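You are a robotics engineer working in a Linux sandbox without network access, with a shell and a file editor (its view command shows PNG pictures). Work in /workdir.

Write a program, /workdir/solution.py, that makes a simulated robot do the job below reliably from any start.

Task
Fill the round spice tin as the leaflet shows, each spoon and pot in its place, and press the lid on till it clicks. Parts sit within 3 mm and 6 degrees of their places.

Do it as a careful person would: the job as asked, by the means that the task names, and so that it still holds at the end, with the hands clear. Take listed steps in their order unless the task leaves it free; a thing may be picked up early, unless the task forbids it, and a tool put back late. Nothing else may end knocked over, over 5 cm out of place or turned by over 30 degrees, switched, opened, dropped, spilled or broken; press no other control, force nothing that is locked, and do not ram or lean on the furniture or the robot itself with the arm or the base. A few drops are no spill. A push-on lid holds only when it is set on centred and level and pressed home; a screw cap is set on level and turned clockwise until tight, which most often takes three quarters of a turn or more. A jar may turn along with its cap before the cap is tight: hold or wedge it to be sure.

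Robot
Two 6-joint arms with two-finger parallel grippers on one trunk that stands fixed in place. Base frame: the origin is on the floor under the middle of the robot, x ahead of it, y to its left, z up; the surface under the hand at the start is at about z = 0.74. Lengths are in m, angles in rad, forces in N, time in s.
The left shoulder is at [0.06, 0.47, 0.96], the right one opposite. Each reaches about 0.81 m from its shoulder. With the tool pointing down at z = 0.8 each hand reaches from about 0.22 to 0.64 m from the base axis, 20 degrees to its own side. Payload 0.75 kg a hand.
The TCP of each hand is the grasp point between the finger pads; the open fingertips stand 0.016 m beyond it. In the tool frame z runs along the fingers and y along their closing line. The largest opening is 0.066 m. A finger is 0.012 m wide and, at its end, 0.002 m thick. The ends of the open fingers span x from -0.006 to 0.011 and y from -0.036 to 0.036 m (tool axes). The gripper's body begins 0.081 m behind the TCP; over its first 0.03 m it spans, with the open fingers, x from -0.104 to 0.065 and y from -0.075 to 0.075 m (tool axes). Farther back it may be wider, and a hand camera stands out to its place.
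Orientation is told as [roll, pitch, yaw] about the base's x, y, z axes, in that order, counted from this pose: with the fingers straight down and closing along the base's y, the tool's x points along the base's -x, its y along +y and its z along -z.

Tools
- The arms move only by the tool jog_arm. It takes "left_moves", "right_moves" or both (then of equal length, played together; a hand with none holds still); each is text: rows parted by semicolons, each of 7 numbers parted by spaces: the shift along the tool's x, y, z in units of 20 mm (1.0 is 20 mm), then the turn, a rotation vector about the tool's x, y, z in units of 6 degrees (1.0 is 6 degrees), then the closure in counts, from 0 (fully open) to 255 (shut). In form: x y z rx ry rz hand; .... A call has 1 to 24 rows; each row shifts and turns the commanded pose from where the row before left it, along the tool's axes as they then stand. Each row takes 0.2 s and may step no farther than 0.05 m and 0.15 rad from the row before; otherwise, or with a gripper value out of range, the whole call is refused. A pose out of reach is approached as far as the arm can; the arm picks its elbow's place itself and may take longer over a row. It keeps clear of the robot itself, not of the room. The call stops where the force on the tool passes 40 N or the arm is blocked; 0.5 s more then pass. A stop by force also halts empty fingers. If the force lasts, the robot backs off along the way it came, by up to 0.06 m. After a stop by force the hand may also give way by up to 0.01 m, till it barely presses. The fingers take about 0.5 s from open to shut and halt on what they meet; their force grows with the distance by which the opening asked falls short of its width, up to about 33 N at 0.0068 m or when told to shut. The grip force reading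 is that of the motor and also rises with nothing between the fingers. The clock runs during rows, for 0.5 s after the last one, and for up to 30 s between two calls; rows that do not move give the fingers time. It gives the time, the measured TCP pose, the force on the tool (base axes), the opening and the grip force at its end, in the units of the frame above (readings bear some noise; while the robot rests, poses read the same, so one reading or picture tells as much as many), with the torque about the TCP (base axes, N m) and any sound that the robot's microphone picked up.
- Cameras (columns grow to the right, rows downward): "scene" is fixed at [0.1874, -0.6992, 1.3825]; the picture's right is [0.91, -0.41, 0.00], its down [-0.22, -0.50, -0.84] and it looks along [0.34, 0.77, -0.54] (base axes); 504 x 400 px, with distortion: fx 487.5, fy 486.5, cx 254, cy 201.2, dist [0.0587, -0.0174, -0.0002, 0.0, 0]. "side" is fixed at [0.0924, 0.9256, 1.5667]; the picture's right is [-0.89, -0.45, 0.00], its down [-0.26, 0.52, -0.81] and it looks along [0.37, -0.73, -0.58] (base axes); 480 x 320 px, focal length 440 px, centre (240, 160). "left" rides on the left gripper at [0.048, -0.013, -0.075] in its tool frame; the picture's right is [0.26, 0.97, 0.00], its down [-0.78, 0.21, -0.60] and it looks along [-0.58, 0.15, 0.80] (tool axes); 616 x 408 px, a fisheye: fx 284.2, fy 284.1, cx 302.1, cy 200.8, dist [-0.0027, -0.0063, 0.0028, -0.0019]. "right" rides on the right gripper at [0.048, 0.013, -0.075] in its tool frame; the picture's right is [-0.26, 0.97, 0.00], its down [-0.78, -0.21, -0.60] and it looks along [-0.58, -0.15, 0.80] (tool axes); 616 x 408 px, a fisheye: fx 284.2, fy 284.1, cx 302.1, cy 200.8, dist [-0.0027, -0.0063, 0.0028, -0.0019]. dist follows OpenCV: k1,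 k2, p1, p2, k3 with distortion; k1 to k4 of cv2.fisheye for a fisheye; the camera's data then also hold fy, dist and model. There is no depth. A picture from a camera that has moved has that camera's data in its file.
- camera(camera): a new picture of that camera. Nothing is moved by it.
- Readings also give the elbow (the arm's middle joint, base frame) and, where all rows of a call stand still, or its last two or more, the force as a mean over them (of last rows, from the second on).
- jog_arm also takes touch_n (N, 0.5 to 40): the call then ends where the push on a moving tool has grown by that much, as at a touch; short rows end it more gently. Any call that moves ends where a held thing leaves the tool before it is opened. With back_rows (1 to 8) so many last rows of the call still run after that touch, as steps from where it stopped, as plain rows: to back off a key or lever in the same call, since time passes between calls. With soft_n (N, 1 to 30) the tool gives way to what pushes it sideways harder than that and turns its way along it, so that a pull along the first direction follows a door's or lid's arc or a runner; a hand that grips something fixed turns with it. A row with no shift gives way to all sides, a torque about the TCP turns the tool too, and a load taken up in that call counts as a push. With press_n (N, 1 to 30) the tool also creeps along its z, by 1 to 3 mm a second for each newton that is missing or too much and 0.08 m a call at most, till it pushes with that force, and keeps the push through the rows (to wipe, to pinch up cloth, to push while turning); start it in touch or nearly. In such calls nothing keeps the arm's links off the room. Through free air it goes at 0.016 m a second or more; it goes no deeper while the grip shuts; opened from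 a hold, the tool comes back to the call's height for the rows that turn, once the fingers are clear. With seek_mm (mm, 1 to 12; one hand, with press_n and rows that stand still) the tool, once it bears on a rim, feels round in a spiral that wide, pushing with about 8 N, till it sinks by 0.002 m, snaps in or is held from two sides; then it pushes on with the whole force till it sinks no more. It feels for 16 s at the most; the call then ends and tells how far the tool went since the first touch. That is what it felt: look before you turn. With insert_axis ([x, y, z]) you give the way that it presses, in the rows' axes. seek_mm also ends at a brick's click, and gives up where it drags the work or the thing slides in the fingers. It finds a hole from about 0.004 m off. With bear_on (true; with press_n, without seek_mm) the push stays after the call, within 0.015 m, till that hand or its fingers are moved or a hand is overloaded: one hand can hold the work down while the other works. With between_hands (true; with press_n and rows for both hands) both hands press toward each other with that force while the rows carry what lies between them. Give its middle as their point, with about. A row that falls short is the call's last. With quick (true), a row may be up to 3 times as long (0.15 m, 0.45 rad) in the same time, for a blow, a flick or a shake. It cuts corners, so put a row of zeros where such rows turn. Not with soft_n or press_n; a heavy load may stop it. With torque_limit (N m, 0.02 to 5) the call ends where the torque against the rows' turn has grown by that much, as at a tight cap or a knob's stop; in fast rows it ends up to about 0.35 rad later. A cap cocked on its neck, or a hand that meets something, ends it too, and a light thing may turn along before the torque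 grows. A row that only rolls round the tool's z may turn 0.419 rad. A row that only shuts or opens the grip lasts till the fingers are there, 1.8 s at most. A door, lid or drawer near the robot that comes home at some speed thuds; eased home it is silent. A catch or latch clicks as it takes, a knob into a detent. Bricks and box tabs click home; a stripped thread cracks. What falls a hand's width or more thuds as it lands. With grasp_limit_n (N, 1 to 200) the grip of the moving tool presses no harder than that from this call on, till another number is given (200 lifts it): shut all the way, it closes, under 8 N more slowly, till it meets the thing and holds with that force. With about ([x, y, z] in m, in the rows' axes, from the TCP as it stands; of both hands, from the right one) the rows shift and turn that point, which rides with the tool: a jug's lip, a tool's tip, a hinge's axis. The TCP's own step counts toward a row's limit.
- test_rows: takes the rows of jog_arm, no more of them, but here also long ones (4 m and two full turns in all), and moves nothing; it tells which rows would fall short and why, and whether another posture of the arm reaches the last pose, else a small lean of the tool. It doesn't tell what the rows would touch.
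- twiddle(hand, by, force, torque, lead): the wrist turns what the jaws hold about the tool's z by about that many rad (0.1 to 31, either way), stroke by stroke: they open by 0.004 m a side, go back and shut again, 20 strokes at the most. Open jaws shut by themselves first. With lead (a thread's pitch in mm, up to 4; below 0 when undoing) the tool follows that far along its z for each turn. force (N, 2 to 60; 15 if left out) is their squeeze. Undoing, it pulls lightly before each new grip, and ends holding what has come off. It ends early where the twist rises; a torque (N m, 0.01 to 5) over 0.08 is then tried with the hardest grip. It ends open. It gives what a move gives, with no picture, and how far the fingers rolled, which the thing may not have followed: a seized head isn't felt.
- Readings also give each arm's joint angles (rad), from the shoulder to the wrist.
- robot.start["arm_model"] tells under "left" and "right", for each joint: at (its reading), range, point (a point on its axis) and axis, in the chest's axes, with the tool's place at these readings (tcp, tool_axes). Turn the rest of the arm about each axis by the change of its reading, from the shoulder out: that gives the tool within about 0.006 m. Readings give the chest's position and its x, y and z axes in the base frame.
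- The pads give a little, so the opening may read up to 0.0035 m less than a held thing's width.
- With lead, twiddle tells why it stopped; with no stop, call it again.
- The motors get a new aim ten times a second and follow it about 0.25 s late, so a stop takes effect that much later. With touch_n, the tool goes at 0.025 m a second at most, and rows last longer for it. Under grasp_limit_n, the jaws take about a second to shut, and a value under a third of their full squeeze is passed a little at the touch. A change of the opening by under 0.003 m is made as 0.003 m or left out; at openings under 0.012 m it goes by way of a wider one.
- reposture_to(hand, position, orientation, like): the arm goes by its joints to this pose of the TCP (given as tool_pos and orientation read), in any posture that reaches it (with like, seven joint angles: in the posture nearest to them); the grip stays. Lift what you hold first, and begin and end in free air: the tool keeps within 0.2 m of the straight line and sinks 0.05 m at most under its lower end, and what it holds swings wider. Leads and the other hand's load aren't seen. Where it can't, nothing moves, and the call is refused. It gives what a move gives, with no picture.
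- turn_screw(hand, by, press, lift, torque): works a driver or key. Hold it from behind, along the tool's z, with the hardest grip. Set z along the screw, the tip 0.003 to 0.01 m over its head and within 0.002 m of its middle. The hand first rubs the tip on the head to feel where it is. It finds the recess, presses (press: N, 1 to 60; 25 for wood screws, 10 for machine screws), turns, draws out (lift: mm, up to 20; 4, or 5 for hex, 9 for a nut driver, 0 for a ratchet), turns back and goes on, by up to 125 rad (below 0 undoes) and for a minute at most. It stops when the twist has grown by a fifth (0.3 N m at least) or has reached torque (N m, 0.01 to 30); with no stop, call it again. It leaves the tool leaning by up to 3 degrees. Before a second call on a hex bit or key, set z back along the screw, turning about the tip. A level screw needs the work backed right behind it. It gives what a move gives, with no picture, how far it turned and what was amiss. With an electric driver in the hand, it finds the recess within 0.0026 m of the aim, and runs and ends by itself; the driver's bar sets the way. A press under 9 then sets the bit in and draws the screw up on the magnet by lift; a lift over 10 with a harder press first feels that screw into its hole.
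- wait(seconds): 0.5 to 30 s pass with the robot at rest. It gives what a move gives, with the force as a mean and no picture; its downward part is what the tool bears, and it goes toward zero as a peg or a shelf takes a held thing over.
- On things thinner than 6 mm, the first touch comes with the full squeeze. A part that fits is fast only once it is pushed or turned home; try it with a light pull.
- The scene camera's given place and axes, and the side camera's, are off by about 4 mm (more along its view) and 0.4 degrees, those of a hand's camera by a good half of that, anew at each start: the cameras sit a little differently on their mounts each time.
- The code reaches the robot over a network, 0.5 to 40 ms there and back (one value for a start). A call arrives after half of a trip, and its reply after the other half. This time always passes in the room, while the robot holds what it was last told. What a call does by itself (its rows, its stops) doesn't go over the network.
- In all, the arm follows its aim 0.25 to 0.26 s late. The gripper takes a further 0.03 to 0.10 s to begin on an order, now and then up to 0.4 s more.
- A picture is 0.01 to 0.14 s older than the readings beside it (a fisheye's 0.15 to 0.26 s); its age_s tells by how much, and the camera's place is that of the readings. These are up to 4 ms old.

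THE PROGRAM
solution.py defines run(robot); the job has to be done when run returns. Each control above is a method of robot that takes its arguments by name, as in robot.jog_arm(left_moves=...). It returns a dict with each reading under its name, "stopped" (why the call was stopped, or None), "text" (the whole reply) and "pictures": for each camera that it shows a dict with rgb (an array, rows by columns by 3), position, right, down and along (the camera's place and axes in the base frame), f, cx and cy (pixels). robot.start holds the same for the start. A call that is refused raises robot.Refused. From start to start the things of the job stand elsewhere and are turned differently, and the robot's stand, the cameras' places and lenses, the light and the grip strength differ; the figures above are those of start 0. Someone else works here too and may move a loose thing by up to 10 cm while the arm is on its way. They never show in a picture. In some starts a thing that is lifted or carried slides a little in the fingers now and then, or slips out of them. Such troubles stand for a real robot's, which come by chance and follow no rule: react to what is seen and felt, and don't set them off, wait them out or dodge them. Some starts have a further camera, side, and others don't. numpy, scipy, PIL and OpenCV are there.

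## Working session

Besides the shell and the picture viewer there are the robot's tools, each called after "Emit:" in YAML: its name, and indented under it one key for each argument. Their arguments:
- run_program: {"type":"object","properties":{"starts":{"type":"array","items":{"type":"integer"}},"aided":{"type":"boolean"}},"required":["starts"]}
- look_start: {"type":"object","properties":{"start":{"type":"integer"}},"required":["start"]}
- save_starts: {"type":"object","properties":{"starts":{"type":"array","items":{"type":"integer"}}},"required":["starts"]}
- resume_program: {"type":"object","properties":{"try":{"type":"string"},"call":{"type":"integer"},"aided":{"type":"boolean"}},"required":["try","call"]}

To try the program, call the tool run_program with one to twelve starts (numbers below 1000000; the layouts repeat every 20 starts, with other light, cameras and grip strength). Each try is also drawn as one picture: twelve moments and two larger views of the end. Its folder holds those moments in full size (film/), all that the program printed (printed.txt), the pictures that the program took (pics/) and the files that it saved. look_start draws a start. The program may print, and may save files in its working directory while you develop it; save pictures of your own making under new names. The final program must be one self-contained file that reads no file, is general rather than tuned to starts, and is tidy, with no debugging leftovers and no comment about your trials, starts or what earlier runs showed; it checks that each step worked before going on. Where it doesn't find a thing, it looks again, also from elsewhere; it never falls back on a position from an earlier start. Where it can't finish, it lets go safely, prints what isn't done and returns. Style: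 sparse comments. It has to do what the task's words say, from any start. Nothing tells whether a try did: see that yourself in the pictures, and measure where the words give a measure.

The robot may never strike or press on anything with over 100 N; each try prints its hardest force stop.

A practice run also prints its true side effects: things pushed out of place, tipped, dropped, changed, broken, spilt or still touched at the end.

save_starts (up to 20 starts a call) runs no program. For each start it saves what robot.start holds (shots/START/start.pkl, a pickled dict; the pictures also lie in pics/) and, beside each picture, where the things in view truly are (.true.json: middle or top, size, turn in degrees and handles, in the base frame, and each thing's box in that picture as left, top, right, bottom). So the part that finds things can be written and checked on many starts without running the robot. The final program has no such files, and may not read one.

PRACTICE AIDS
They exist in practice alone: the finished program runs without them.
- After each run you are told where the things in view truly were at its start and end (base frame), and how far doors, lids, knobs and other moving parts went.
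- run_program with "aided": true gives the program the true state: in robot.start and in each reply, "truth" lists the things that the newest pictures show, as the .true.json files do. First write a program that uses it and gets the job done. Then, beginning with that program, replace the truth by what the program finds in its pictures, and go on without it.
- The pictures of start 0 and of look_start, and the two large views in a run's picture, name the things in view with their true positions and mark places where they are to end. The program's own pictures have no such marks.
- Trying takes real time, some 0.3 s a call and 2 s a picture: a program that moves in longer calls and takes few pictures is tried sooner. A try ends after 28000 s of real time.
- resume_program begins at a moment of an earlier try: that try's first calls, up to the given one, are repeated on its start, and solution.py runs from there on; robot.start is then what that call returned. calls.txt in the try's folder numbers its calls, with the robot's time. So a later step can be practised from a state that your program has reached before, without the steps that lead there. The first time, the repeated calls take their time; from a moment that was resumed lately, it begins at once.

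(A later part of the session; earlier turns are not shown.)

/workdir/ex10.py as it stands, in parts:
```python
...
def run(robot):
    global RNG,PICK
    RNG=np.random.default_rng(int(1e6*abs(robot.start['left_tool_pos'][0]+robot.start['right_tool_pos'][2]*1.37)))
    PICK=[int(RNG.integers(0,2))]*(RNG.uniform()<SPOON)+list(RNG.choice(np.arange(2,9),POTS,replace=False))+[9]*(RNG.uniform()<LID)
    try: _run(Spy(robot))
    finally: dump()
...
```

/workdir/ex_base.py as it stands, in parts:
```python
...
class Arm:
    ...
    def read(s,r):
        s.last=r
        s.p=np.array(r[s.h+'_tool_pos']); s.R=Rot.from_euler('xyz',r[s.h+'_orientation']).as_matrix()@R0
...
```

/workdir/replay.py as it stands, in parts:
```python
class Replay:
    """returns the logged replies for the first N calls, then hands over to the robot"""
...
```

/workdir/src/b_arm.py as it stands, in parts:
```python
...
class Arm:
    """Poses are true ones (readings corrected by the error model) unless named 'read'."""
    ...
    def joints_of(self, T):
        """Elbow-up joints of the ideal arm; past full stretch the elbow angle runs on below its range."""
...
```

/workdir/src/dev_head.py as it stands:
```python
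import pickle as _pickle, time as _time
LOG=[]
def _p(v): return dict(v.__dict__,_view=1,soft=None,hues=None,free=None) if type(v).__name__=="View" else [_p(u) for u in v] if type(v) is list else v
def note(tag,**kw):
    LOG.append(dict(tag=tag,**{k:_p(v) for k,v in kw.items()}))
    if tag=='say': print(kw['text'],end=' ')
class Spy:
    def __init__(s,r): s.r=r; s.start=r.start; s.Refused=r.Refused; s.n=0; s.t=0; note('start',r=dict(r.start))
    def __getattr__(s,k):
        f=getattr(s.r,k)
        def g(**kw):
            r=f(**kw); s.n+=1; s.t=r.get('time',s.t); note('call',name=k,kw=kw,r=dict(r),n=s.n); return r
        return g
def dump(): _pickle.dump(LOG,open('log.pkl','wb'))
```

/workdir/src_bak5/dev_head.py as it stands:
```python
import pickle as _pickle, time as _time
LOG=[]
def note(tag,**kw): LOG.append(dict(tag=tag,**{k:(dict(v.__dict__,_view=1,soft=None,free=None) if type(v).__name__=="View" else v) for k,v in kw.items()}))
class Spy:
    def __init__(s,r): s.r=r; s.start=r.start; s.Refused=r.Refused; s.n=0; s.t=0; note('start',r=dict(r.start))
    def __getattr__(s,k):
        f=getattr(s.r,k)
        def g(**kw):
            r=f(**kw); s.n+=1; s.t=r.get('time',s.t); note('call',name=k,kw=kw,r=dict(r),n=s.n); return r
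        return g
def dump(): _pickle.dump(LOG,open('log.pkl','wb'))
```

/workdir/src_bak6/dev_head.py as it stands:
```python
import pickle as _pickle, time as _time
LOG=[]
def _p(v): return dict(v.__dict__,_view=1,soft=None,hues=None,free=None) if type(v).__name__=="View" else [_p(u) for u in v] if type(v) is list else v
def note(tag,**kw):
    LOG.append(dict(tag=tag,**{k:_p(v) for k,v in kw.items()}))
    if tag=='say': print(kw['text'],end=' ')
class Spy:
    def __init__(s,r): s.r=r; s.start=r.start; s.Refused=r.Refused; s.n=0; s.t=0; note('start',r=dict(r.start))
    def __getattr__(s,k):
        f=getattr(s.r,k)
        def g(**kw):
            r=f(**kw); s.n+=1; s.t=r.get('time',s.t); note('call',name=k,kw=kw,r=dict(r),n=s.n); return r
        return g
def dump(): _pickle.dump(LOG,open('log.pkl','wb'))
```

```bash
cd /workdir && cat src/c_view.py src/d_things.py
```

```text
# ---------------------------------------------------------------- pictures

# A finger's outline as the camera sees it, from its inner face: outer edge, the two tip corners, inner edge.
FINGER_OUTLINE = np.array([[12.8, 11.4, -4.7], [9.7, 0.25, 15.3], [-0.4, 0.05, 15.3], [-9.3, 2.5, -9.7]]) * 1e-3
FINGER_ROOT = np.array([[22, 3, -30], [22, 27, -22], [-30, 6, -68], [22, 40, -68], [22, 3, -68]]) * 1e-3


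class View:
    """A fisheye picture of a hand camera with the true pose that it was taken from."""

    def __init__(self, picture, tool, mount, opening, q, white):
        self.rgb = picture["rgb"]
        self.soft = cv2.GaussianBlur(self.rgb.astype(np.float32), (0, 0), 0.7)
        self.focal = np.array([picture["f"], picture["fy"]])
        self.centre = np.array([picture["cx"], picture["cy"]])
        self.dist = np.r_[np.array(picture["dist"])[::-1], 1.0]
        self.tool, self.mount, self.opening, self.q = tool, mount, opening, q
        self.screens, self.hues, self.white = [], {}, white
        self.free = np.zeros(self.rgb.shape[:2], np.uint8)
        self.free[4:-4, 4:-4] = 1
        self.free &= cv2.circle(np.zeros_like(self.free), tuple(int(c) for c in self.centre), 300, 1, -1)
        self.free = np.dstack([self.free] + [self.beside_finger(side) for side in (1, -1)])

    def beside_finger(self, side):
        corners = (np.vstack([FINGER_OUTLINE, FINGER_ROOT]) + [0, self.opening / 2, 0]) * [1, side, 1]
        cloud = np.linspace(corners[:, None], corners[None], 6).reshape(-1, 3)
        hull = cv2.convexHull(self.project(apply(self.tool, cloud)).round().astype(np.int32))
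        return cv2.polylines(cv2.fillConvexPoly(np.ones(self.rgb.shape[:2], np.uint8), hull, 0), [hull], True, 0, 7)

    @property
    def pose(self):
        return self.tool @ self.mount

    @property
    def eye(self):
        return self.pose[:3, 3]

    def project(self, points):
        c = apply(inv(self.pose), points)
        r = np.hypot(c[..., 0], c[..., 1]) + 1e-12
        angle = np.minimum(np.arctan2(r, c[..., 2]), 1.4)
        return self.centre + self.focal * c[..., :2] * (angle * np.polyval(self.dist, angle ** 2) / r)[..., None]

    def rays(self, pixels):
        xy = (np.asarray(pixels, float) - self.centre) / self.focal
        r = angle = norm(xy, axis=-1, keepdims=True)
        for _ in range(4):
            angle = r / np.polyval(self.dist, angle ** 2)
        return np.concatenate([unit(xy) * np.sin(angle), np.cos(angle)], -1) @ self.pose[:3, :3].T

    def on_plane(self, pixels, z):
        d = self.rays(pixels)
        return self.eye + d * ((z - self.eye[2]) / d[..., 2:])

    def sample(self, pixels, image=None, how=cv2.INTER_LINEAR):
        image = self.soft if image is None else image
        flat = pixels.reshape(-1, pixels.shape[-2], 2).astype(np.float32)
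        return cv2.remap(image, flat, None, how).reshape(pixels.shape[:-1] + image.shape[2:])

    def sees(self, points):
        """Which points are in the picture and not behind a finger or a screen (an upright cylinder)."""
        free = self.sample(self.project(points), self.free, cv2.INTER_NEAREST) > 0
        across, seen = (points - self.tool[:3, 3]) @ self.tool[:3, 1], free[..., 0]
        for layer, side in ((1, 1), (2, -1)):
            seen = seen & (free[..., layer] | (np.maximum(side * across, side * self.mount[1, 3]) < self.opening / 2 + 0.002))
        d = self.eye - points
        for foot, radius, height in self.screens:
            share = ((foot[:2] - points[..., :2]) * d[..., :2]).sum(-1) / ((d[..., :2] ** 2).sum(-1) + 1e-12)
            low, high = ((foot[2] + z - points[..., 2]) / np.maximum(d[..., 2], 1e-6) for z in (0, height))
            closest = points + d * np.clip(share, low.clip(0, 1), high.clip(0, 1))[..., None]
            seen &= (high < 0.03) | (norm(closest[..., :2] - foot[:2], axis=-1) > radius)
        return seen

    def plan(self, T, half, step):
        """The picture laid onto the xy plane of frame T: colours and the mask of what is seen."""
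        points = grid(T, half, step)
        return self.sample(self.project(points)), self.sees(points)

    def trace(self, points, along, response, reach):
        """Seeks each model point's edge across its line: the normals, offsets (px) and strengths."""
        at = self.project(points)
        tangent = unit(self.project(points + 1e-4 * along) - at)
        normal = np.c_[-tangent[:, 1], tangent[:, 0]]
        steps = np.arange(-2 * int(reach + 2), 2 * int(reach + 2) + 1) / 2
        score = response(self.sample(at[:, None] + steps[:, None] * normal[:, None]))
        steps = steps[4:-4]
        best = (score * (1 - 0.3 * (steps / reach) ** 2)).argmax(1).clip(1, len(steps) - 2)
        a, b, c = (score[np.arange(len(at)), best + i] for i in (-1, 0, 1))
        offset = steps[best] + 0.25 * np.clip((c - a) / np.maximum(2 * b - a - c, 1e-6), -1, 1)
        return normal, offset, b * (b >= np.maximum(a, c))


def grid(T, half, step):
    s = step * np.arange(-round(half / step), round(half / step) + 1)
    return apply(T, np.stack(np.meshgrid(s, s, [0.0], indexing="ij"), -1)[:, :, 0])


# Responses to colour profiles across an edge, sampled each half pixel; over 1 counts as an edge.
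def shade(rgb):
    return np.log(rgb.mean(-1) + 12)


def brass(rgb):
    return (rgb[..., :2].min(-1) - rgb[..., 2]) / (rgb[..., :2].mean(-1) + 15)


def disc(size):
    return cv2.getStructuringElement(cv2.MORPH_ELLIPSE, (size, size))


def small_brass(rgb, size):
    return cv2.morphologyEx(brass(rgb).clip(0).astype(np.float32), cv2.MORPH_TOPHAT, disc(size))


def rise(p):
    return p[:, 6:-2] - p[:, 2:-6]


def brighter(profile):
    return rise(shade(profile)) / 0.15


def ridge(profile):
    p = shade(profile)
    return (p[:, 4:-4] - (p[:, 8:] + p[:, :-8]) / 2) / 0.035


def any_edge(profile):
    return norm(rise(np.log(profile + 12)), axis=-1) / 0.11


def leaves_brass(profile):
    tint = brass(profile)
    fades = np.clip((tint[:, :-8] - tint[:, 8:] - 0.04) / 0.06, 0, 1)
    return fades * norm(rise(profile), axis=-1) / (profile.mean((1, 2))[:, None] + 12) / 0.1


def dark_line(profile):
    return -ridge(profile)


def segment(a, b, n):
    a, b = np.array(a, float), np.array(b, float)
    return a + (b - a) * (np.arange(n)[:, None] + 0.5) / n, np.tile(unit(b - a), (n, 1))


def circle(centre, radius, n=48):
    """Points and tangents; seen from above, profiles cross it outward."""
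    a = np.arange(n) * 2 * np.pi / n
    return centre + np.reshape(radius, (-1, 1)) * heading(a), heading(a + np.pi / 2)


def arc(eye, radius, z, near, n=48):
    """The part of a circle about z that lies on the eye's side of the cylinder, or the other part."""
    points, along = circle(z * UP, radius, n)
    keep = (points[:, :2] @ eye[:2] > radius ** 2) == near
    return points[keep], along[keep]


def flanks(eye, radius, z):
    """The two side edges of a body that is round about z."""
    radius, z = (np.tile(v, 2) for v in np.broadcast_arrays(radius, z))
    side = np.repeat([1, -1], len(z) // 2)
    angle = np.arctan2(eye[1], eye[0]) + side * np.arccos(np.clip(radius / norm(eye[:2]), 0, 1))
    return radius[:, None] * heading(angle) + z[:, None] * UP, side[:, None] * UP


def shell(eye, centre, axes, n=40):
    """The outline of the +y half of an ellipsoid."""
    e = (eye - centre) / axes
    u = unit(np.cross(UP, e))
    v = np.cross(unit(e), u)
    a = np.arange(n)[:, None] * 2 * np.pi / n
    back = e / (e @ e) + np.sqrt(max(1 - 1 / (e @ e), 0)) * (u * np.cos(a) + v * np.sin(a))
    rim = np.c_[np.cos(a), 0 * a, np.sign(-e[1]) * np.sin(a)]
    keep = np.r_[back[:, 1] > 0, (rim @ e > 1) == (e[1] > 0)]
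    along = np.vstack([v * np.cos(a) - u * np.sin(a), np.roll(rim, -1, 0) - np.roll(rim, 1, 0)])
    return centre + axes * np.vstack([back, rim])[keep], unit(axes * along[keep])


class Fit:
    """Pulls a thing's outline onto the edges in the views.

    outline(eye) gives (points, tangents, response) lists in the thing's own frame. spread tells how far the pose
    may shift along the axes and turn about them at the pivot. share is the part of the visible outline that was met.
    """

    def __init__(self, views, outline, pose, spread, reaches=(8, 5, 3, 2), pivot=(0, 0, 0), axes=np.eye(3), masked=True):
        self.pose, self.pivot, self.masked = pose, frame(pivot), masked
        both = np.kron(np.eye(2), axes)
        prior = both @ np.diag(1 / np.square(spread)) @ both.T
        for reach in reaches:
            rows = np.vstack([self.measure(view, *part, reach)
                              for view in views for part in outline(apply(inv(self.pose), view.eye))])
            J, offset, strong = rows[:, :6], rows[:, 6], rows[:, 7] > 1
            step, so_far = np.zeros(6), gap(pose @ self.pivot, self.pose @ self.pivot)
            for scale in np.geomspace(reach, max(reach / 4, 0.6), 6):
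                w = strong / (1 + ((offset - J @ step) / scale) ** 2) ** 2
                self.weight = J.T @ (w[:, None] * J)
                step = np.linalg.solve(self.weight + prior, J.T @ (w * offset) - prior @ so_far)
            self.pose = nudged(self.pose @ self.pivot, step) @ inv(self.pivot)
            self.count = int((strong & (np.abs(offset - J @ step) < 0.9)).sum())
            self.seen, self.share = len(rows), self.count / max(len(rows), 1)
            self.merit = ((strong * np.exp(-2 * (offset - J @ step) ** 2)).sum() - 0.3 * so_far @ prior @ so_far) / max(len(rows), 1)

    def measure(self, view, points, along, response, reach):
        points, along = apply(self.pose, points), along @ self.pose[:3, :3].T
        if self.masked and len(points):
            seen = view.sees(points)
            points, along = points[seen], along[seen]
        if not len(points):
            return np.zeros((0, 8))
        normal, offset, strength = view.trace(points, along, response, reach)
        slope = ((view.project(points[:, None] + 1e-5 * np.eye(3)) - view.project(points)[:, None]) * normal[:, None]).sum(-1) * 1e5
        return np.c_[slope, np.cross(points - (self.pose @ self.pivot)[:3, 3], slope), offset, strength]


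def edge_field(colour, faint):
    """Twice the angle of each pixel's slope (from down toward right) as a complex number, of size 1 on a clear edge."""
    slope = np.gradient(colour, axis=0) + 1j * np.gradient(colour, axis=1)
    return (slope ** 2).mean(-1) / ((np.abs(slope) ** 2).mean(-1) + faint ** 2)


def sweep(views, outline, poses, spot, shifts):
    """The dozen poses near the spot, each at its best shift, whose outlines meet the most edges."""
    total, count = np.zeros((len(poses), len(shifts))), np.full((len(poses), 1), 30)
    for view in views:
        field = edge_field(np.log(view.soft + 12), 0.025)
        maps = [(field * np.exp(2j * np.pi * k / 8)).real.clip(0).astype(np.float32) for k in range(8)]
        maps = np.array([cv2.GaussianBlur(cv2.dilate(m, np.ones((3, 3), np.uint8)), (0, 0), 0.8) for m in maps])
        steps = (view.project(spot + shifts) - view.project(spot)).round().astype(int) @ [1, maps.shape[2]]
        for i, T in enumerate(poses):
            parts = outline(T)(apply(inv(T), view.eye))
            points, along = (np.vstack([part[k] for part in parts]) for k in (0, 1))
            seen = view.sees(apply(T, points))
            at, ahead = (view.project(apply(T, p[seen])) for p in (points, points + 1e-4 * along))
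            way = np.round(np.arctan2(*(ahead - at).T[::-1]) * 8 / np.pi).astype(int) % 8
            index = np.ravel_multi_index((way, *at.round().astype(int).T[::-1]), maps.shape, "clip")
            total[i] += maps.take(index[:, None] + steps, mode="clip").sum(0)
            count[i] += len(at)
    return [shifted(poses[i], shifts[total[i].argmax()]) for i in np.argsort(-(total / count).max(1))[:12]]


def nearest(views, point):
    """The views, first those that show the point's surroundings from nearby."""
    return sorted(views, key=lambda view: norm(view.eye - point) - view.sees(circle(point, 0.02, 12)[0]).mean())


def roundness(rgb, seen, radius, width=1.0):
    """For each spot of a plan, how well the edges around it follow a circle of this radius (px): 1 at most."""
    field = edge_field(cv2.GaussianBlur(np.log(rgb + 12), (0, 0), 0.6), 0.015) * seen
    s = np.arange(-int(radius + 2 * width), int(radius + 2 * width) + 1)
    spot = s[:, None] + 1j * s
    band = np.exp(-0.5 * ((np.abs(spot) - radius) / width) ** 2)
    mask = band / band.sum() * np.exp(2j * np.angle(spot))
    total = lambda image, kernel: cv2.filter2D(image.astype(np.float32), -1, kernel, borderType=cv2.BORDER_CONSTANT)
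    return (total(field.real, mask.real) + total(field.imag, mask.imag)) / np.maximum(total(seen, band / band.sum()), 0.7)


def peaks(score, apart, count):
    """Indices of the highest maxima of a map."""
    top = score >= cv2.dilate(score, np.ones((2 * apart + 1,) * 2, np.uint8))
    spots = np.argwhere(top & (score > 0))
    return [tuple(s) for s in spots[np.argsort(-score[tuple(spots.T)])][:count]]


# ---------------------------------------------------------------- the tin (frame on the table under its middle)

TIN_RADIUS, TIN_HEIGHT, FLOOR = 0.1, 0.041, 0.003
RING_PITCH, RING_RADIUS, RING_HEIGHT = 0.0646, 0.0276, 0.0146
RINGS = np.vstack([np.zeros(3), RING_PITCH * heading(rad(60) * np.arange(6))])
CAP_RADIUS, WINDOW_RADIUS, CAP_HEIGHT, KNOB_HEIGHT = 0.0253, 0.022, 0.0538, 0.064
SOCKETS, SOCKET_HEIGHT, REST_HEIGHT = 0.0783 * heading(rad([-90, -30])), 0.022, 0.026


def over_wall(points, eye):
    """Which points in the tin are seen over its wall."""
    crossing = points + (eye - points) * ((TIN_HEIGHT - points[:, 2:]) / (eye[2] - points[:, 2:]))
    return norm(crossing[:, :2], axis=1) < TIN_RADIUS - 0.003


def tin_outline(eye, filled=()):
    points, along = (np.vstack(part) for part in zip(*(circle(ring + RING_HEIGHT * UP, RING_RADIUS, 36) for ring in RINGS)))
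    seen = over_wall(points, eye) & ~np.isin(np.arange(len(points)) // 36, filled)
    rim = circle(TIN_HEIGHT * UP, TIN_RADIUS, 120)[0]
    near = rim[:, :2] @ eye[:2] > TIN_RADIUS ** 2
    return [(points[seen], along[seen], ridge), (*circle(TIN_HEIGHT * UP, TIN_RADIUS - 0.0015 * near, 120), any_edge)]


def socket_outline(eye):
    edges = []
    for socket in SOCKETS:
        for (points, along), response in ((arc(eye - socket, 0.0076, 0.021, False, 32), leaves_brass), (circle(0.0205 * UP, 0.0044, 16), brighter)):
            seen = over_wall(points + socket, eye)
            edges.append((points[seen] + socket, along[seen], response))
    return edges


def socket_tints(view, tin):
    """How much brass shows in each of the six gaps between the rings, from the first socket's on."""
    patch = np.vstack([circle(np.zeros(3), r, 12)[0] for r in (0.003, 0.006)])
    tints = np.full(6, np.nan)
    for k in range(6):
        points = apply(upright(np.zeros(3), rad(60) * k), SOCKETS[0] + SOCKET_HEIGHT * UP + patch)
        if over_wall(points, apply(inv(tin), view.eye)).all() and view.sees(apply(tin, points)).all():
            tints[k] = brass(view.sample(view.project(apply(tin, points)))).mean()
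    return tints


def floor_colour(view, tin):
    points = apply(tin, np.vstack([circle(ring + FLOOR * UP, 0.015, 12)[0] for ring in RINGS]))
    return np.median(view.sample(view.project(points))[view.sees(points)], 0)


def sixth_turn(T, k):
    return T @ upright(np.zeros(3), rad(60) * k)


def turned_like(T, other):
    return sixth_turn(T, round(wrap(yaw_of(other) - yaw_of(T)) / rad(60)))


def tin_spots(view, middle, half, yaw=0.0, filled=()):
    """Likely poses of the tin within a twelfth of a turn of this yaw; the filled rings show as pots' caps."""
    step, level = 0.0015, frame(np.r_[middle[:2], TABLE])
    rings, caps = (roundness(*view.plan(shifted(level, z * UP), half, step), radius / step, 1.5)
                   for z, radius in ((RING_HEIGHT, RING_RADIUS), (FLOOR + CAP_HEIGHT, CAP_RADIUS)))
    yaws = yaw + rad(np.arange(-30, 30, 3))
    scores = [sum(np.roll(caps if k in filled else rings, (-ring[:2] / step).round().astype(int), (0, 1))
                  for k, ring in enumerate(apply(upright(np.zeros(3), yaw), RINGS))) for yaw in yaws]
    best, turn, points = np.max(scores, 0), yaws[np.argmax(scores, 0)], grid(level, half, step)
    return [upright(points[s], turn[s]) for s in peaks(best, 10, 4)]


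def find_tin(view, middle, half=0.3):
    """The empty tin, as it lies from this view."""
    fits = [Fit([view], tin_outline, T, [0.02] * 3 + [0.1] * 3, (8, 6, 4, 3, 2, 2)) for T in tin_spots(view, middle, half)]
    return max((f for f in fits if f.share > 0.55 and f.count > 130), key=lambda f: f.share, default=None)


# ---------------------------------------------------------------- calibration

def fit_mount(views):
    """The camera's place on the hand, from the open fingers, which stay dark while the background changes."""
    view = copy.copy(views[0])
    view.tool, view.soft = np.eye(4), np.max([v.soft for v in views], 0)
    outline = []
    for side in (1, -1):
        corners = (FINGER_OUTLINE + [0, view.opening / 2, 0]) * [1, side, 1]
        for a, b in zip(corners, corners[1:]):
            points, along = segment(a + 0.12 * (b - a), b + 0.12 * (a - b), 12)
            outline.append((points, side * along, brighter))
    fit = Fit([view], lambda eye: outline, np.eye(4), [0.003] * 3 + [0.004] * 3, (20, 14, 8, 4, 2), masked=False)
    if fit.share < 0.6:
        raise Trouble("the fingers were not seen")
    return inv(fit.pose) @ view.mount


def fit_errors(arms, sights, tin):
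    """The arms' reading errors and the tin's pose from sights: (arm, view, the tin's fit)."""
    n = len(ERROR_SPREAD)
    noise = np.array([np.hypot([0.0005] * 3 + [0.002] * 3, np.diag(np.linalg.inv(fit.weight)) ** 0.5) for _, _, fit in sights])

    def misses(x):
        goal = nudged(tin, np.r_[x[-3:-1], 0, 0, 0, x[-1]])
        errors = {arm: x[n * i:n * i + n] for i, arm in enumerate(arms)}
        return np.array([gap(goal, arm.pose_at(view.q, errors[arm]) @ inv(view.tool) @ fit.pose) for arm, view, fit in sights]) / noise

    spread = np.r_[np.tile(ERROR_SPREAD, len(arms)), 0.1, 0.1, 0.5]
    x = np.r_[np.concatenate([arm.errors for arm in arms]), 0, 0, 0]
    J = np.array([(misses(x + d) - misses(x)).ravel() for d in np.diag(spread) * 1e-3]).T * 1e3
    for scale in (100, 10, 3, 2, 2):
        r = misses(x).ravel()
        w = 1 / (1 + (r / scale) ** 2)
        x = x - spread * np.linalg.solve(J.T @ (w[:, None] * J) + np.eye(len(x)), J.T @ (w * r) + x / spread)
    for i, arm in enumerate(arms):
        arm.errors = x[n * i:n * i + n]
    return nudged(tin, np.r_[x[-3:-1], 0, 0, 0, x[-1]]), misses(x)
```

```bash
cd /workdir && cp -r src src_bak7 && cat an76.py replay.py ex11.py ed.py && python3 an76.py 032_start58 570 590
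```

```text
from lab import *
np.set_printoptions(precision=0)
L=load(sys.argv[1]); a,b=int(sys.argv[2]),int(sys.argv[3])
for e in L:
    if e['tag']=='call' and a<=e['n']<=b and e['name']=='jog_arm':
        h='left' if 'left_moves' in e['kw'] else 'right'; r=e['r']; rows=e['kw'][h+'_moves'].split(';'); t=r['text']
        print(e['n'],h[0],len(rows),'cl',rows[-1].split()[-1],'p',1e3*np.array(r[h+'_tool_pos']),'F',np.array(r[h+'_force']),'q',deg(np.delete(r[h+'_joint angles'],2)),'op %.1f'%(1e3*r[h+'_opening']),t[max(t.find('out of reach')-60,0):t.find('out of reach')+120] if 'out of reach' in t else '')


class Replay:
    """returns the logged replies for the first N calls, then hands over to the robot"""
    def __init__(s,r,run,N):
        L=_pickle.load(open('/workdir/runs/%s/log.pkl'%run,'rb')); s.r,s.Refused,s.start=r,r.Refused,L[0]['r']
        s.calls=[e for e in L if e['tag']=='call'][:N][::-1]
    def __getattr__(s,k):
        def g(**kw):
            if not s.calls: return getattr(s.r,k)(**kw)
            e=s.calls.pop()
            assert e['name']==k and e['kw'].keys()==kw.keys(),(e['n'],e['name'],k)
            if not s.calls: LOG[:]=[x for x in LOG[:-40] if x['tag'] in('start','calib')]+LOG[-40:]; HOOK()
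            return e['r']
        return g
def HOOK(): pass


class Replay:
    """returns the logged replies for the first N calls, then hands over to the robot"""
    def __init__(s,r,run,N):
        L=_pickle.load(open('/workdir/runs/%s/log.pkl'%run,'rb')); s.r,s.Refused,s.start=r,r.Refused,L[0]['r']
        s.calls=[e for e in L if e['tag']=='call'][:N][::-1]
    def __getattr__(s,k):
        def g(**kw):
            if not s.calls: return getattr(s.r,k)(**kw)
            e=s.calls.pop()
            assert e['name']==k and e['kw'].keys()==kw.keys(),(e['n'],e['name'],k)
            if not s.calls: LOG[:]=[x for x in LOG[:-40] if x['tag'] in('start','calib')]+LOG[-40:]; HOOK()
            return e['r']
        return g
def HOOK(): pass
class Done(BaseException): pass
_slide=Arm.slide; _print=print
def print(*a,**k):
    if GO: _print(*a,**k)
GO=[]
def slide2(arm,rise,point,speed=.04,learn=True):
    np.set_printoptions(precision=1,suppress=True); GO.append(1); Arm.slide=_slide
    j=J[0]; goal=(j.tin@j.load.place)[:3,3]; print('bend',arm.bend)
    def off(): return 1e3*((arm.pose@j.held)[:3,3]-goal)
    for dx,dy in [(1,1),(0,2),(2,0),(-1.5,1),(1.5,-1),(0,0),(2,2),(0,1),(1,0),(-1,-1)]:
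        T=shifted(arm.pose,(np.array([dx,dy,16.5])-off())/1e3)
        try: arm.settle(T,point,within=.0004,height=.003,turn=rad(5))
        except Trouble: pass
        at=off(); 
        for k in range(7):
            if off()[2]>12.3: at=off()
            _slide(arm,-.002,point,speed,False)
            if off()[2]<8: break
        print(at[:2],'IN' if off()[2]<8.5 else 'no',off()[2].round(),end='; ')
        _slide(arm,(18-off()[2])/1e3,point,speed,False)
    raise Done
def HOOK(): Arm.slide=slide2
J=[]
def run(robot):
    j=Job(Spy(Replay(robot,'029_start57',701))); J.append(j)
    try: j.work()
    except Done: pass
    finally: dump()
def sub(f,a,b):
    f='src/'+f; s=open(f).read(); assert s.count(a)==1,(s.count(a),a); open(f,'w').write(s.replace(a,b))
def between(f,a,b,new):
    f='src/'+f; s=open(f).read(); assert s.count(a)==1,(s.count(a),a); i=s.index(a); j=s.index(b,i+1) if b else len(s); open(f,'w').write(s[:i]+new+s[j:])
570 l 2 cl 255 p [ 402. -122.  826.] F [-4.  4.  1.] q [ 57.  54.  58.  24.  30. -37.] op 49.0 
571 l 2 cl 255 p [ 402. -122.  826.] F [-3.  5.  2.] q [ 57.  54.  58.  24.  30. -37.] op 49.0 
572 l 2 cl 255 p [ 402. -122.  826.] F [-4.  4.  2.] q [ 57.  54.  58.  24.  30. -37.] op 49.0 
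573 l 2 cl 255 p [ 402. -122.  826.] F [-3.  4.  1.] q [ 57.  54.  58.  24.  30. -37.] op 49.0 
574 l 6 cl 255 p [ 403. -122.  820.] F [-3.  4.  2.] q [ 57.  55.  58.  24.  29. -37.] op 49.0 
575 l 2 cl 255 p [ 403. -123.  819.] F [ 2. -3.  2.] q [ 58.  55.  58.  17.  28. -31.] op 49.0 
576 l 2 cl 255 p [ 400. -123.  817.] F [-3.  4.  0.] q [ 58.  55.  58.  18.  28. -30.] op 49.0 
577 l 2 cl 255 p [ 401. -123.  817.] F [-0.  3.  1.] q [ 58.  55.  58.  18.  28. -30.] op 49.0 
578 l 2 cl 255 p [ 401. -123.  817.] F [-1.  2.  1.] q [ 58.  55.  58.  18.  28. -30.] op 49.0 
579 l 2 cl 255 p [ 401. -123.  816.] F [-7. 10.  1.] q [ 58.  55.  58.  18.  28. -30.] op 49.0 
580 l 2 cl 255 p [ 401. -123.  816.] F [-4.  9.  1.] q [ 58.  55.  58.  18.  28. -30.] op 49.0 
581 l 2 cl 255 p [ 401. -123.  816.] F [-6.  9.  1.] q [ 58.  55.  58.  18.  28. -30.] op 49.0 
582 l 2 cl 255 p [ 401. -123.  816.] F [-4.  8.  1.] q [ 58.  55.  58.  18.  28. -30.] op 49.0 
583 l 2 cl 255 p [ 401. -123.  816.] F [-5.  8.  0.] q [ 58.  55.  58.  18.  28. -30.] op 49.0 
584 l 2 cl 255 p [ 401. -123.  816.] F [-4.  7.  2.] q [ 58.  55.  58.  18.  28. -30.] op 49.0 
585 l 2 cl 255 p [ 402. -123.  816.] F [-0.  2.  0.] q [ 58.  55.  58.  17.  28. -30.] op 49.0 
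586 l 2 cl 255 p [ 402. -123.  816.] F [-2.  3.  0.] q [ 58.  55.  58.  17.  28. -30.] op 49.0 
588 l 10 cl 255 p [ 402. -122.  857.] F [ 4. -6. -5.] q [ 58.  51.  58.  14.  31. -28.] op 49.0 
589 l 11 cl 255 p [352. -40. 938.] F [  7. -11.  -2.] q [61. 38. 58. -1. 68.  2.] op 49.0 
```

```bash
cd /workdir && cat lab.py | head -40 && cat > an84.py <<'EOF'
import sys,glob,pickle,time
import numpy as np
src=open('src/dev_head.py').read()+''.join(open(f).read() for f in sorted(glob.glob('src_bak7/[a-z]_*.py')))+open('ex10.py').read()+open('replay.py').read()
exec(src)
np.set_printoptions(precision=1,suppress=True,linewidth=200)
class R:
    class Refused(Exception): pass
class Done(BaseException): pass
rp=Replay(R,sys.argv[1],int(sys.argv[3])+1)
A=int(sys.argv[2])
def HOOK(): raise Done
_rj=Arm.run_joints
def rj(arm,path,learn=True,**o):
    n=rp.calls[-1]['n']; q0=arm.q.copy(); 
    _rj(arm,path,learn,**o)
    if n>=A: _print(n,'want',1e3*(path[-1]-q0),'got',1e3*(arm.q-q0),'aim-q',1e3*(arm.joints_of(arm.command)-arm.q),'trim',1e3*np.where(arm.way>0,*arm.trims),arm.way.astype(int))
Arm.run_joints=rj
def dump(): pass
try: run(rp)
except Done: pass
EOF
time python3 an84.py 032_start58 565 587
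```

```text
import pickle, glob, sys, os, numpy as np, cv2
from show import *
np.set_printoptions(precision=2,suppress=True,linewidth=170)
for f in sorted(glob.glob('/workdir/src/[a-z]_*.py')): exec(compile(open(f).read(),f,'exec'))
class U(pickle.Unpickler):
    def find_class(s,m,n):
        if not m.startswith(('numpy','builtins','collections','copyreg')) and n in globals(): return globals()[n]
        return super().find_class(m,n)
def load(d): return U(open(glob.glob(f'/workdir/runs/{d}/log.pkl')[0],'rb')).load()
def gam(im,g=0.7): return (255*(im/255.)**g).astype(np.uint8)
def load(d):
    L=pickle.load(open(glob.glob(f'/workdir/runs/{d}/log.pkl')[0],'rb'))
    for e in L:
        for k,v in e.items():
            e[k]=unp(v)
    return L
def unp(v):
    if type(v) is list: return [unp(u) for u in v]
    if isinstance(v,dict) and '_view' in v:
        o=View.__new__(View); o.__dict__.update(v); o.hues={}; o.soft=cv2.GaussianBlur(o.rgb.astype(np.float32),(0,0),0.7); fixfree(o); return o
    return v

def fixfree(o):
    if o.free is None or o.free.ndim==2:
        f=np.zeros(o.rgb.shape[:2],np.uint8); f[4:-4,4:-4]=1; f&=cv2.circle(np.zeros_like(f),tuple(int(c) for c in o.centre),300,1,-1)
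        o.free=np.dstack([f]+[o.beside_finger(s) for s in (1,-1)])
def note(*a,**k): pass
class FR:
    def __init__(s,st): s.start=st
def big(v,c=None,r=None,s=3,g=0.7):
    H,W=v.rgb.shape[:2]
    if c is None: x0,y0,x1,y1=0,0,W,H
    else:
        rx,ry=(r,r) if np.isscalar(r) else r
        x0=int(np.clip(c[0]-rx,0,W-2*rx)); y0=int(np.clip(c[1]-ry,0,H-2*ry)); x1,y1=x0+2*rx,y0+2*ry
    im=cv2.resize(gam(v.rgb[y0:y1,x0:x1],g),None,fx=s,fy=s,interpolation=cv2.INTER_CUBIC)
    def dots(px,col=(255,0,0),rr=1):
        for p in np.reshape(px,(-1,2)):
            if np.abs(p).max()<1e4: cv2.circle(im,tuple(int(round(t*16)) for t in (p-[x0,y0]+.5)*s-.5),int(rr*16),col,-1,cv2.LINE_AA,4)
    return im,dots
sp- sp- sp- sp+ ! left arm was stopped: stopped in row 4 (left hand): held thing left to ! spoon slip sp- sp- sp- sp- sp- sp+ 565 want [  1.3  79.8   7.3  56.5 -67.  -62.8] got [  0.7  70.5   4.2  35.2 -67.6 -48.1] aim-q [ -0.4  15.9  -7.4  36.2  -2.6 -30.7] trim [ -3.5  12.    4.   12.    1.6 -12. ] [ 1  1 -1  1 -1 -1]
568 want [  0.    0.   29.8  24.5 -15.8 -28.6] got [  0.1   0.5  28.4  12.  -22.1 -20. ] aim-q [ -0.6  15.4  -1.6  27.5   3.4 -24.6] trim [ -3.5  12.   -5.3  12.    4.7 -12. ] [ 1  1  1  1 -1 -1]
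569 want [ 0.   0.   0.  10.1  6.9  0. ] got [ -0.4   1.7   2.2   8.1   6.8 -15.1] aim-q [-0.2 13.7 -3.8 17.   7.7 -9.5] trim [ -3.5  12.   -5.3  12.    5.1 -12. ] [ 1  1  1  1  1 -1]
570 want [ 0.   0.   0.   9.8 -3.6  0. ] got [ 0.1  0.7  0.1 -3.5 -2.   6.7] aim-q [ -0.3  13.   -3.9  28.3  -1.4 -16.2] trim [ -3.5  12.   -5.3  12.    3.9 -12. ] [ 1  1  1  1 -1 -1]
571 want [ 0.   0.   0.  10.7  0.   0. ] got [ 0.   1.4 -1.8 -0.3  0.3  0.4] aim-q [ -0.3  11.6  -2.1  26.   -1.7 -16.5] trim [ -3.5  12.   -5.3  12.    3.9 -12. ] [ 1  1  1  1 -1 -1]
572 want [ 0.   0.   0.  10.4  0.   0. ] got [ 0.   0.2  0.   0.1 -0.2 -0.2] aim-q [ -0.3  11.4  -2.1  25.3  -1.5 -16.4] trim [ -3.5  12.   -5.3  12.    3.9 -12. ] [ 1  1  1  1 -1 -1]
573 want [ 0.   0.   0.  10.4  0.   0. ] got [-0.2  0.6 -0.4  0.3 -0.1 -0.4] aim-q [ -0.2  10.8  -1.7  25.2  -1.4 -16. ] trim [ -3.5  12.   -5.3  12.    3.9 -12. ] [ 1  1  1  1 -1 -1]
574 want [  0.   15.2   0.    9.4 -13.  -11.3] got [ -0.1   9.4   1.2   2.7 -11.8  -9.8] aim-q [ -0.   12.4  -2.9  21.8  -1.8 -17.5] trim [ -3.5  12.   -5.3  12.    3.3 -12. ] [ 1  1  1  1 -1 -1]
575 want [ 20.7   0.    0.  -95.8 -17.3 102.8] got [  19.2    0.6   -0.7 -123.6  -25.7  113.6] aim-q [  1.   11.8  -2.2  25.6   7.1 -18.7] trim [ -2.7  12.   -5.3   6.8   7.5 -12. ] [ 1  1  1 -1 -1  1]
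576 want [ 0.   0.   0.  30.6 10.6  0. ] got [ 0.2  1.1  1.2 16.6 11.1  6.5] aim-q [  0.8  10.7  -3.4  28.9   7.1 -25.2] trim [ -2.7  12.   -5.3  12.    4.8 -12. ] [1 1 1 1 1 1]
577 want [ 0.   0.   0.  12.7 -3.8  0. ] got [-0.2  1.  -1.6 -4.1  0.4 -0.3] aim-q [  1.    9.7  -1.8  31.8  -1.2 -24.9] trim [ -2.7  12.   -5.3  12.    5.4 -12. ] [ 1  1  1  1 -1  1]
578 want [ 0.   0.   0.  17.1 -2.7  0. ] got [ 0.2  0.1  0.5  0.2 -0.6 -0.1] aim-q [  0.9   9.6  -2.3  31.9  -1.2 -24.8] trim [ -2.7  12.   -5.3  12.    4.4 -12. ] [ 1  1  1  1 -1  1]
579 want [ 0.   0.   0.  16.6 -2.9  0. ] got [-0.   1.9 -2.5 -4.3  1.8  3.7] aim-q [  0.9   7.7   0.2  35.9  -4.9 -28.5] trim [ -2.7  12.   -5.3  12.    2.  -12. ] [ 1  1  1  1 -1  1]
580 want [ 0.   0.   0.  19.4 -3.   0. ] got [ 0.2  0.7 -1.4 -0.6  0.6  0.8] aim-q [  0.7   7.    1.6  35.   -6.1 -29.3] trim [ -2.7  12.   -5.3  12.    0.2 -12. ] [ 1  1  1  1 -1  1]
581 want [ 0.   0.   0.  17.6  0.   0. ] got [ 0.4 -0.4  1.  -0.9 -2.   1. ] aim-q [  0.4   7.5   0.7  33.5  -4.1 -30.3] trim [ -2.7  12.   -5.3  12.    0.2 -12. ] [ 1  1  1  1 -1  1]
582 want [ 0.   0.   0.  17.4  0.   0. ] got [ 0.1  0.3 -0.2  1.  -1.  -0.8] aim-q [  0.3   7.1   0.9  31.4  -3.1 -29.6] trim [ -2.7  12.   -5.3  12.    0.2 -12. ] [ 1  1  1  1 -1  1]
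583 want [ 0.   0.   0.  16.4  0.   0. ] got [ 0.1  0.2 -0.7 -0.4  0.5  0.5] aim-q [  0.2   6.9   1.6  31.9  -3.6 -30.1] trim [ -2.7  12.   -5.3  12.    0.2 -12. ] [ 1  1  1  1 -1  1]
584 want [ 0.  0.  0. 16.  0.  0.] got [ 0.2  0.1 -0.3 -0.4  0.1  0.5] aim-q [ -0.1   6.8   1.8  31.4  -3.6 -30.6] trim [ -2.7  12.   -5.3  12.    0.2 -12. ] [ 1  1  1  1 -1  1]
585 want [ 0.   0.   0.  15.1  0.   0. ] got [-0.2  0.9 -1.8 -7.5  1.9  1. ] aim-q [  0.1   5.9   3.6  37.6  -5.6 -31.6] trim [ -2.7  12.   -5.3  12.    0.2 -12. ] [ 1  1  1  1 -1  1]
586 want [ 0.   0.   0.  22.5  0.   0. ] got [ 0.2  0.5 -0.2 -0.2 -0.3  0.3] aim-q [ -0.1   5.5   3.9  37.7  -5.3 -32. ] trim [ -2.7  12.   -5.3  12.    0.2 -12. ] [ 1  1  1  1 -1  1]
! left arm did not come to its place Traceback (most recent call last):
  File "<string>", line 1911, in run
  File "<string>", line 1886, in work
  File "<string>", line 1834, in recover
  File "<string>", line 1831, in come_clear
  File "<string>", line 302, in slide
  File "/workdir/an84.py", line 15, in rj
    _rj(arm,path,learn,**o)
    ~~~^^^^^^^^^^^^^^^^^^^^
  File "<string>", line 241, in run_joints
  File "<string>", line 220, in send
  File "<string>", line 12, in g
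  File "<string>", line 1957, in g
  File "/workdir/an84.py", line 11, in HOOK
    def HOOK(): raise Done
                ^^^^^^^^^^
Done

During handling of the above exception, another exception occurred:

Traceback (most recent call last):
  File "/workdir/an84.py", line 19, in <module>
    try: run(rp)
         ~~~^^^^
  File "<string>", line 1942, in run
  File "<string>", line 1915, in run
  File "<string>", line 1898, in leave
  File "<string>", line 1827, in come_clear
  File "<string>", line 12, in g
  File "<string>", line 1954, in g
AttributeError: type object 'R' has no attribute 'wait'

real	1m2.516s
user	1m1.327s
sys	0m1.291s
```

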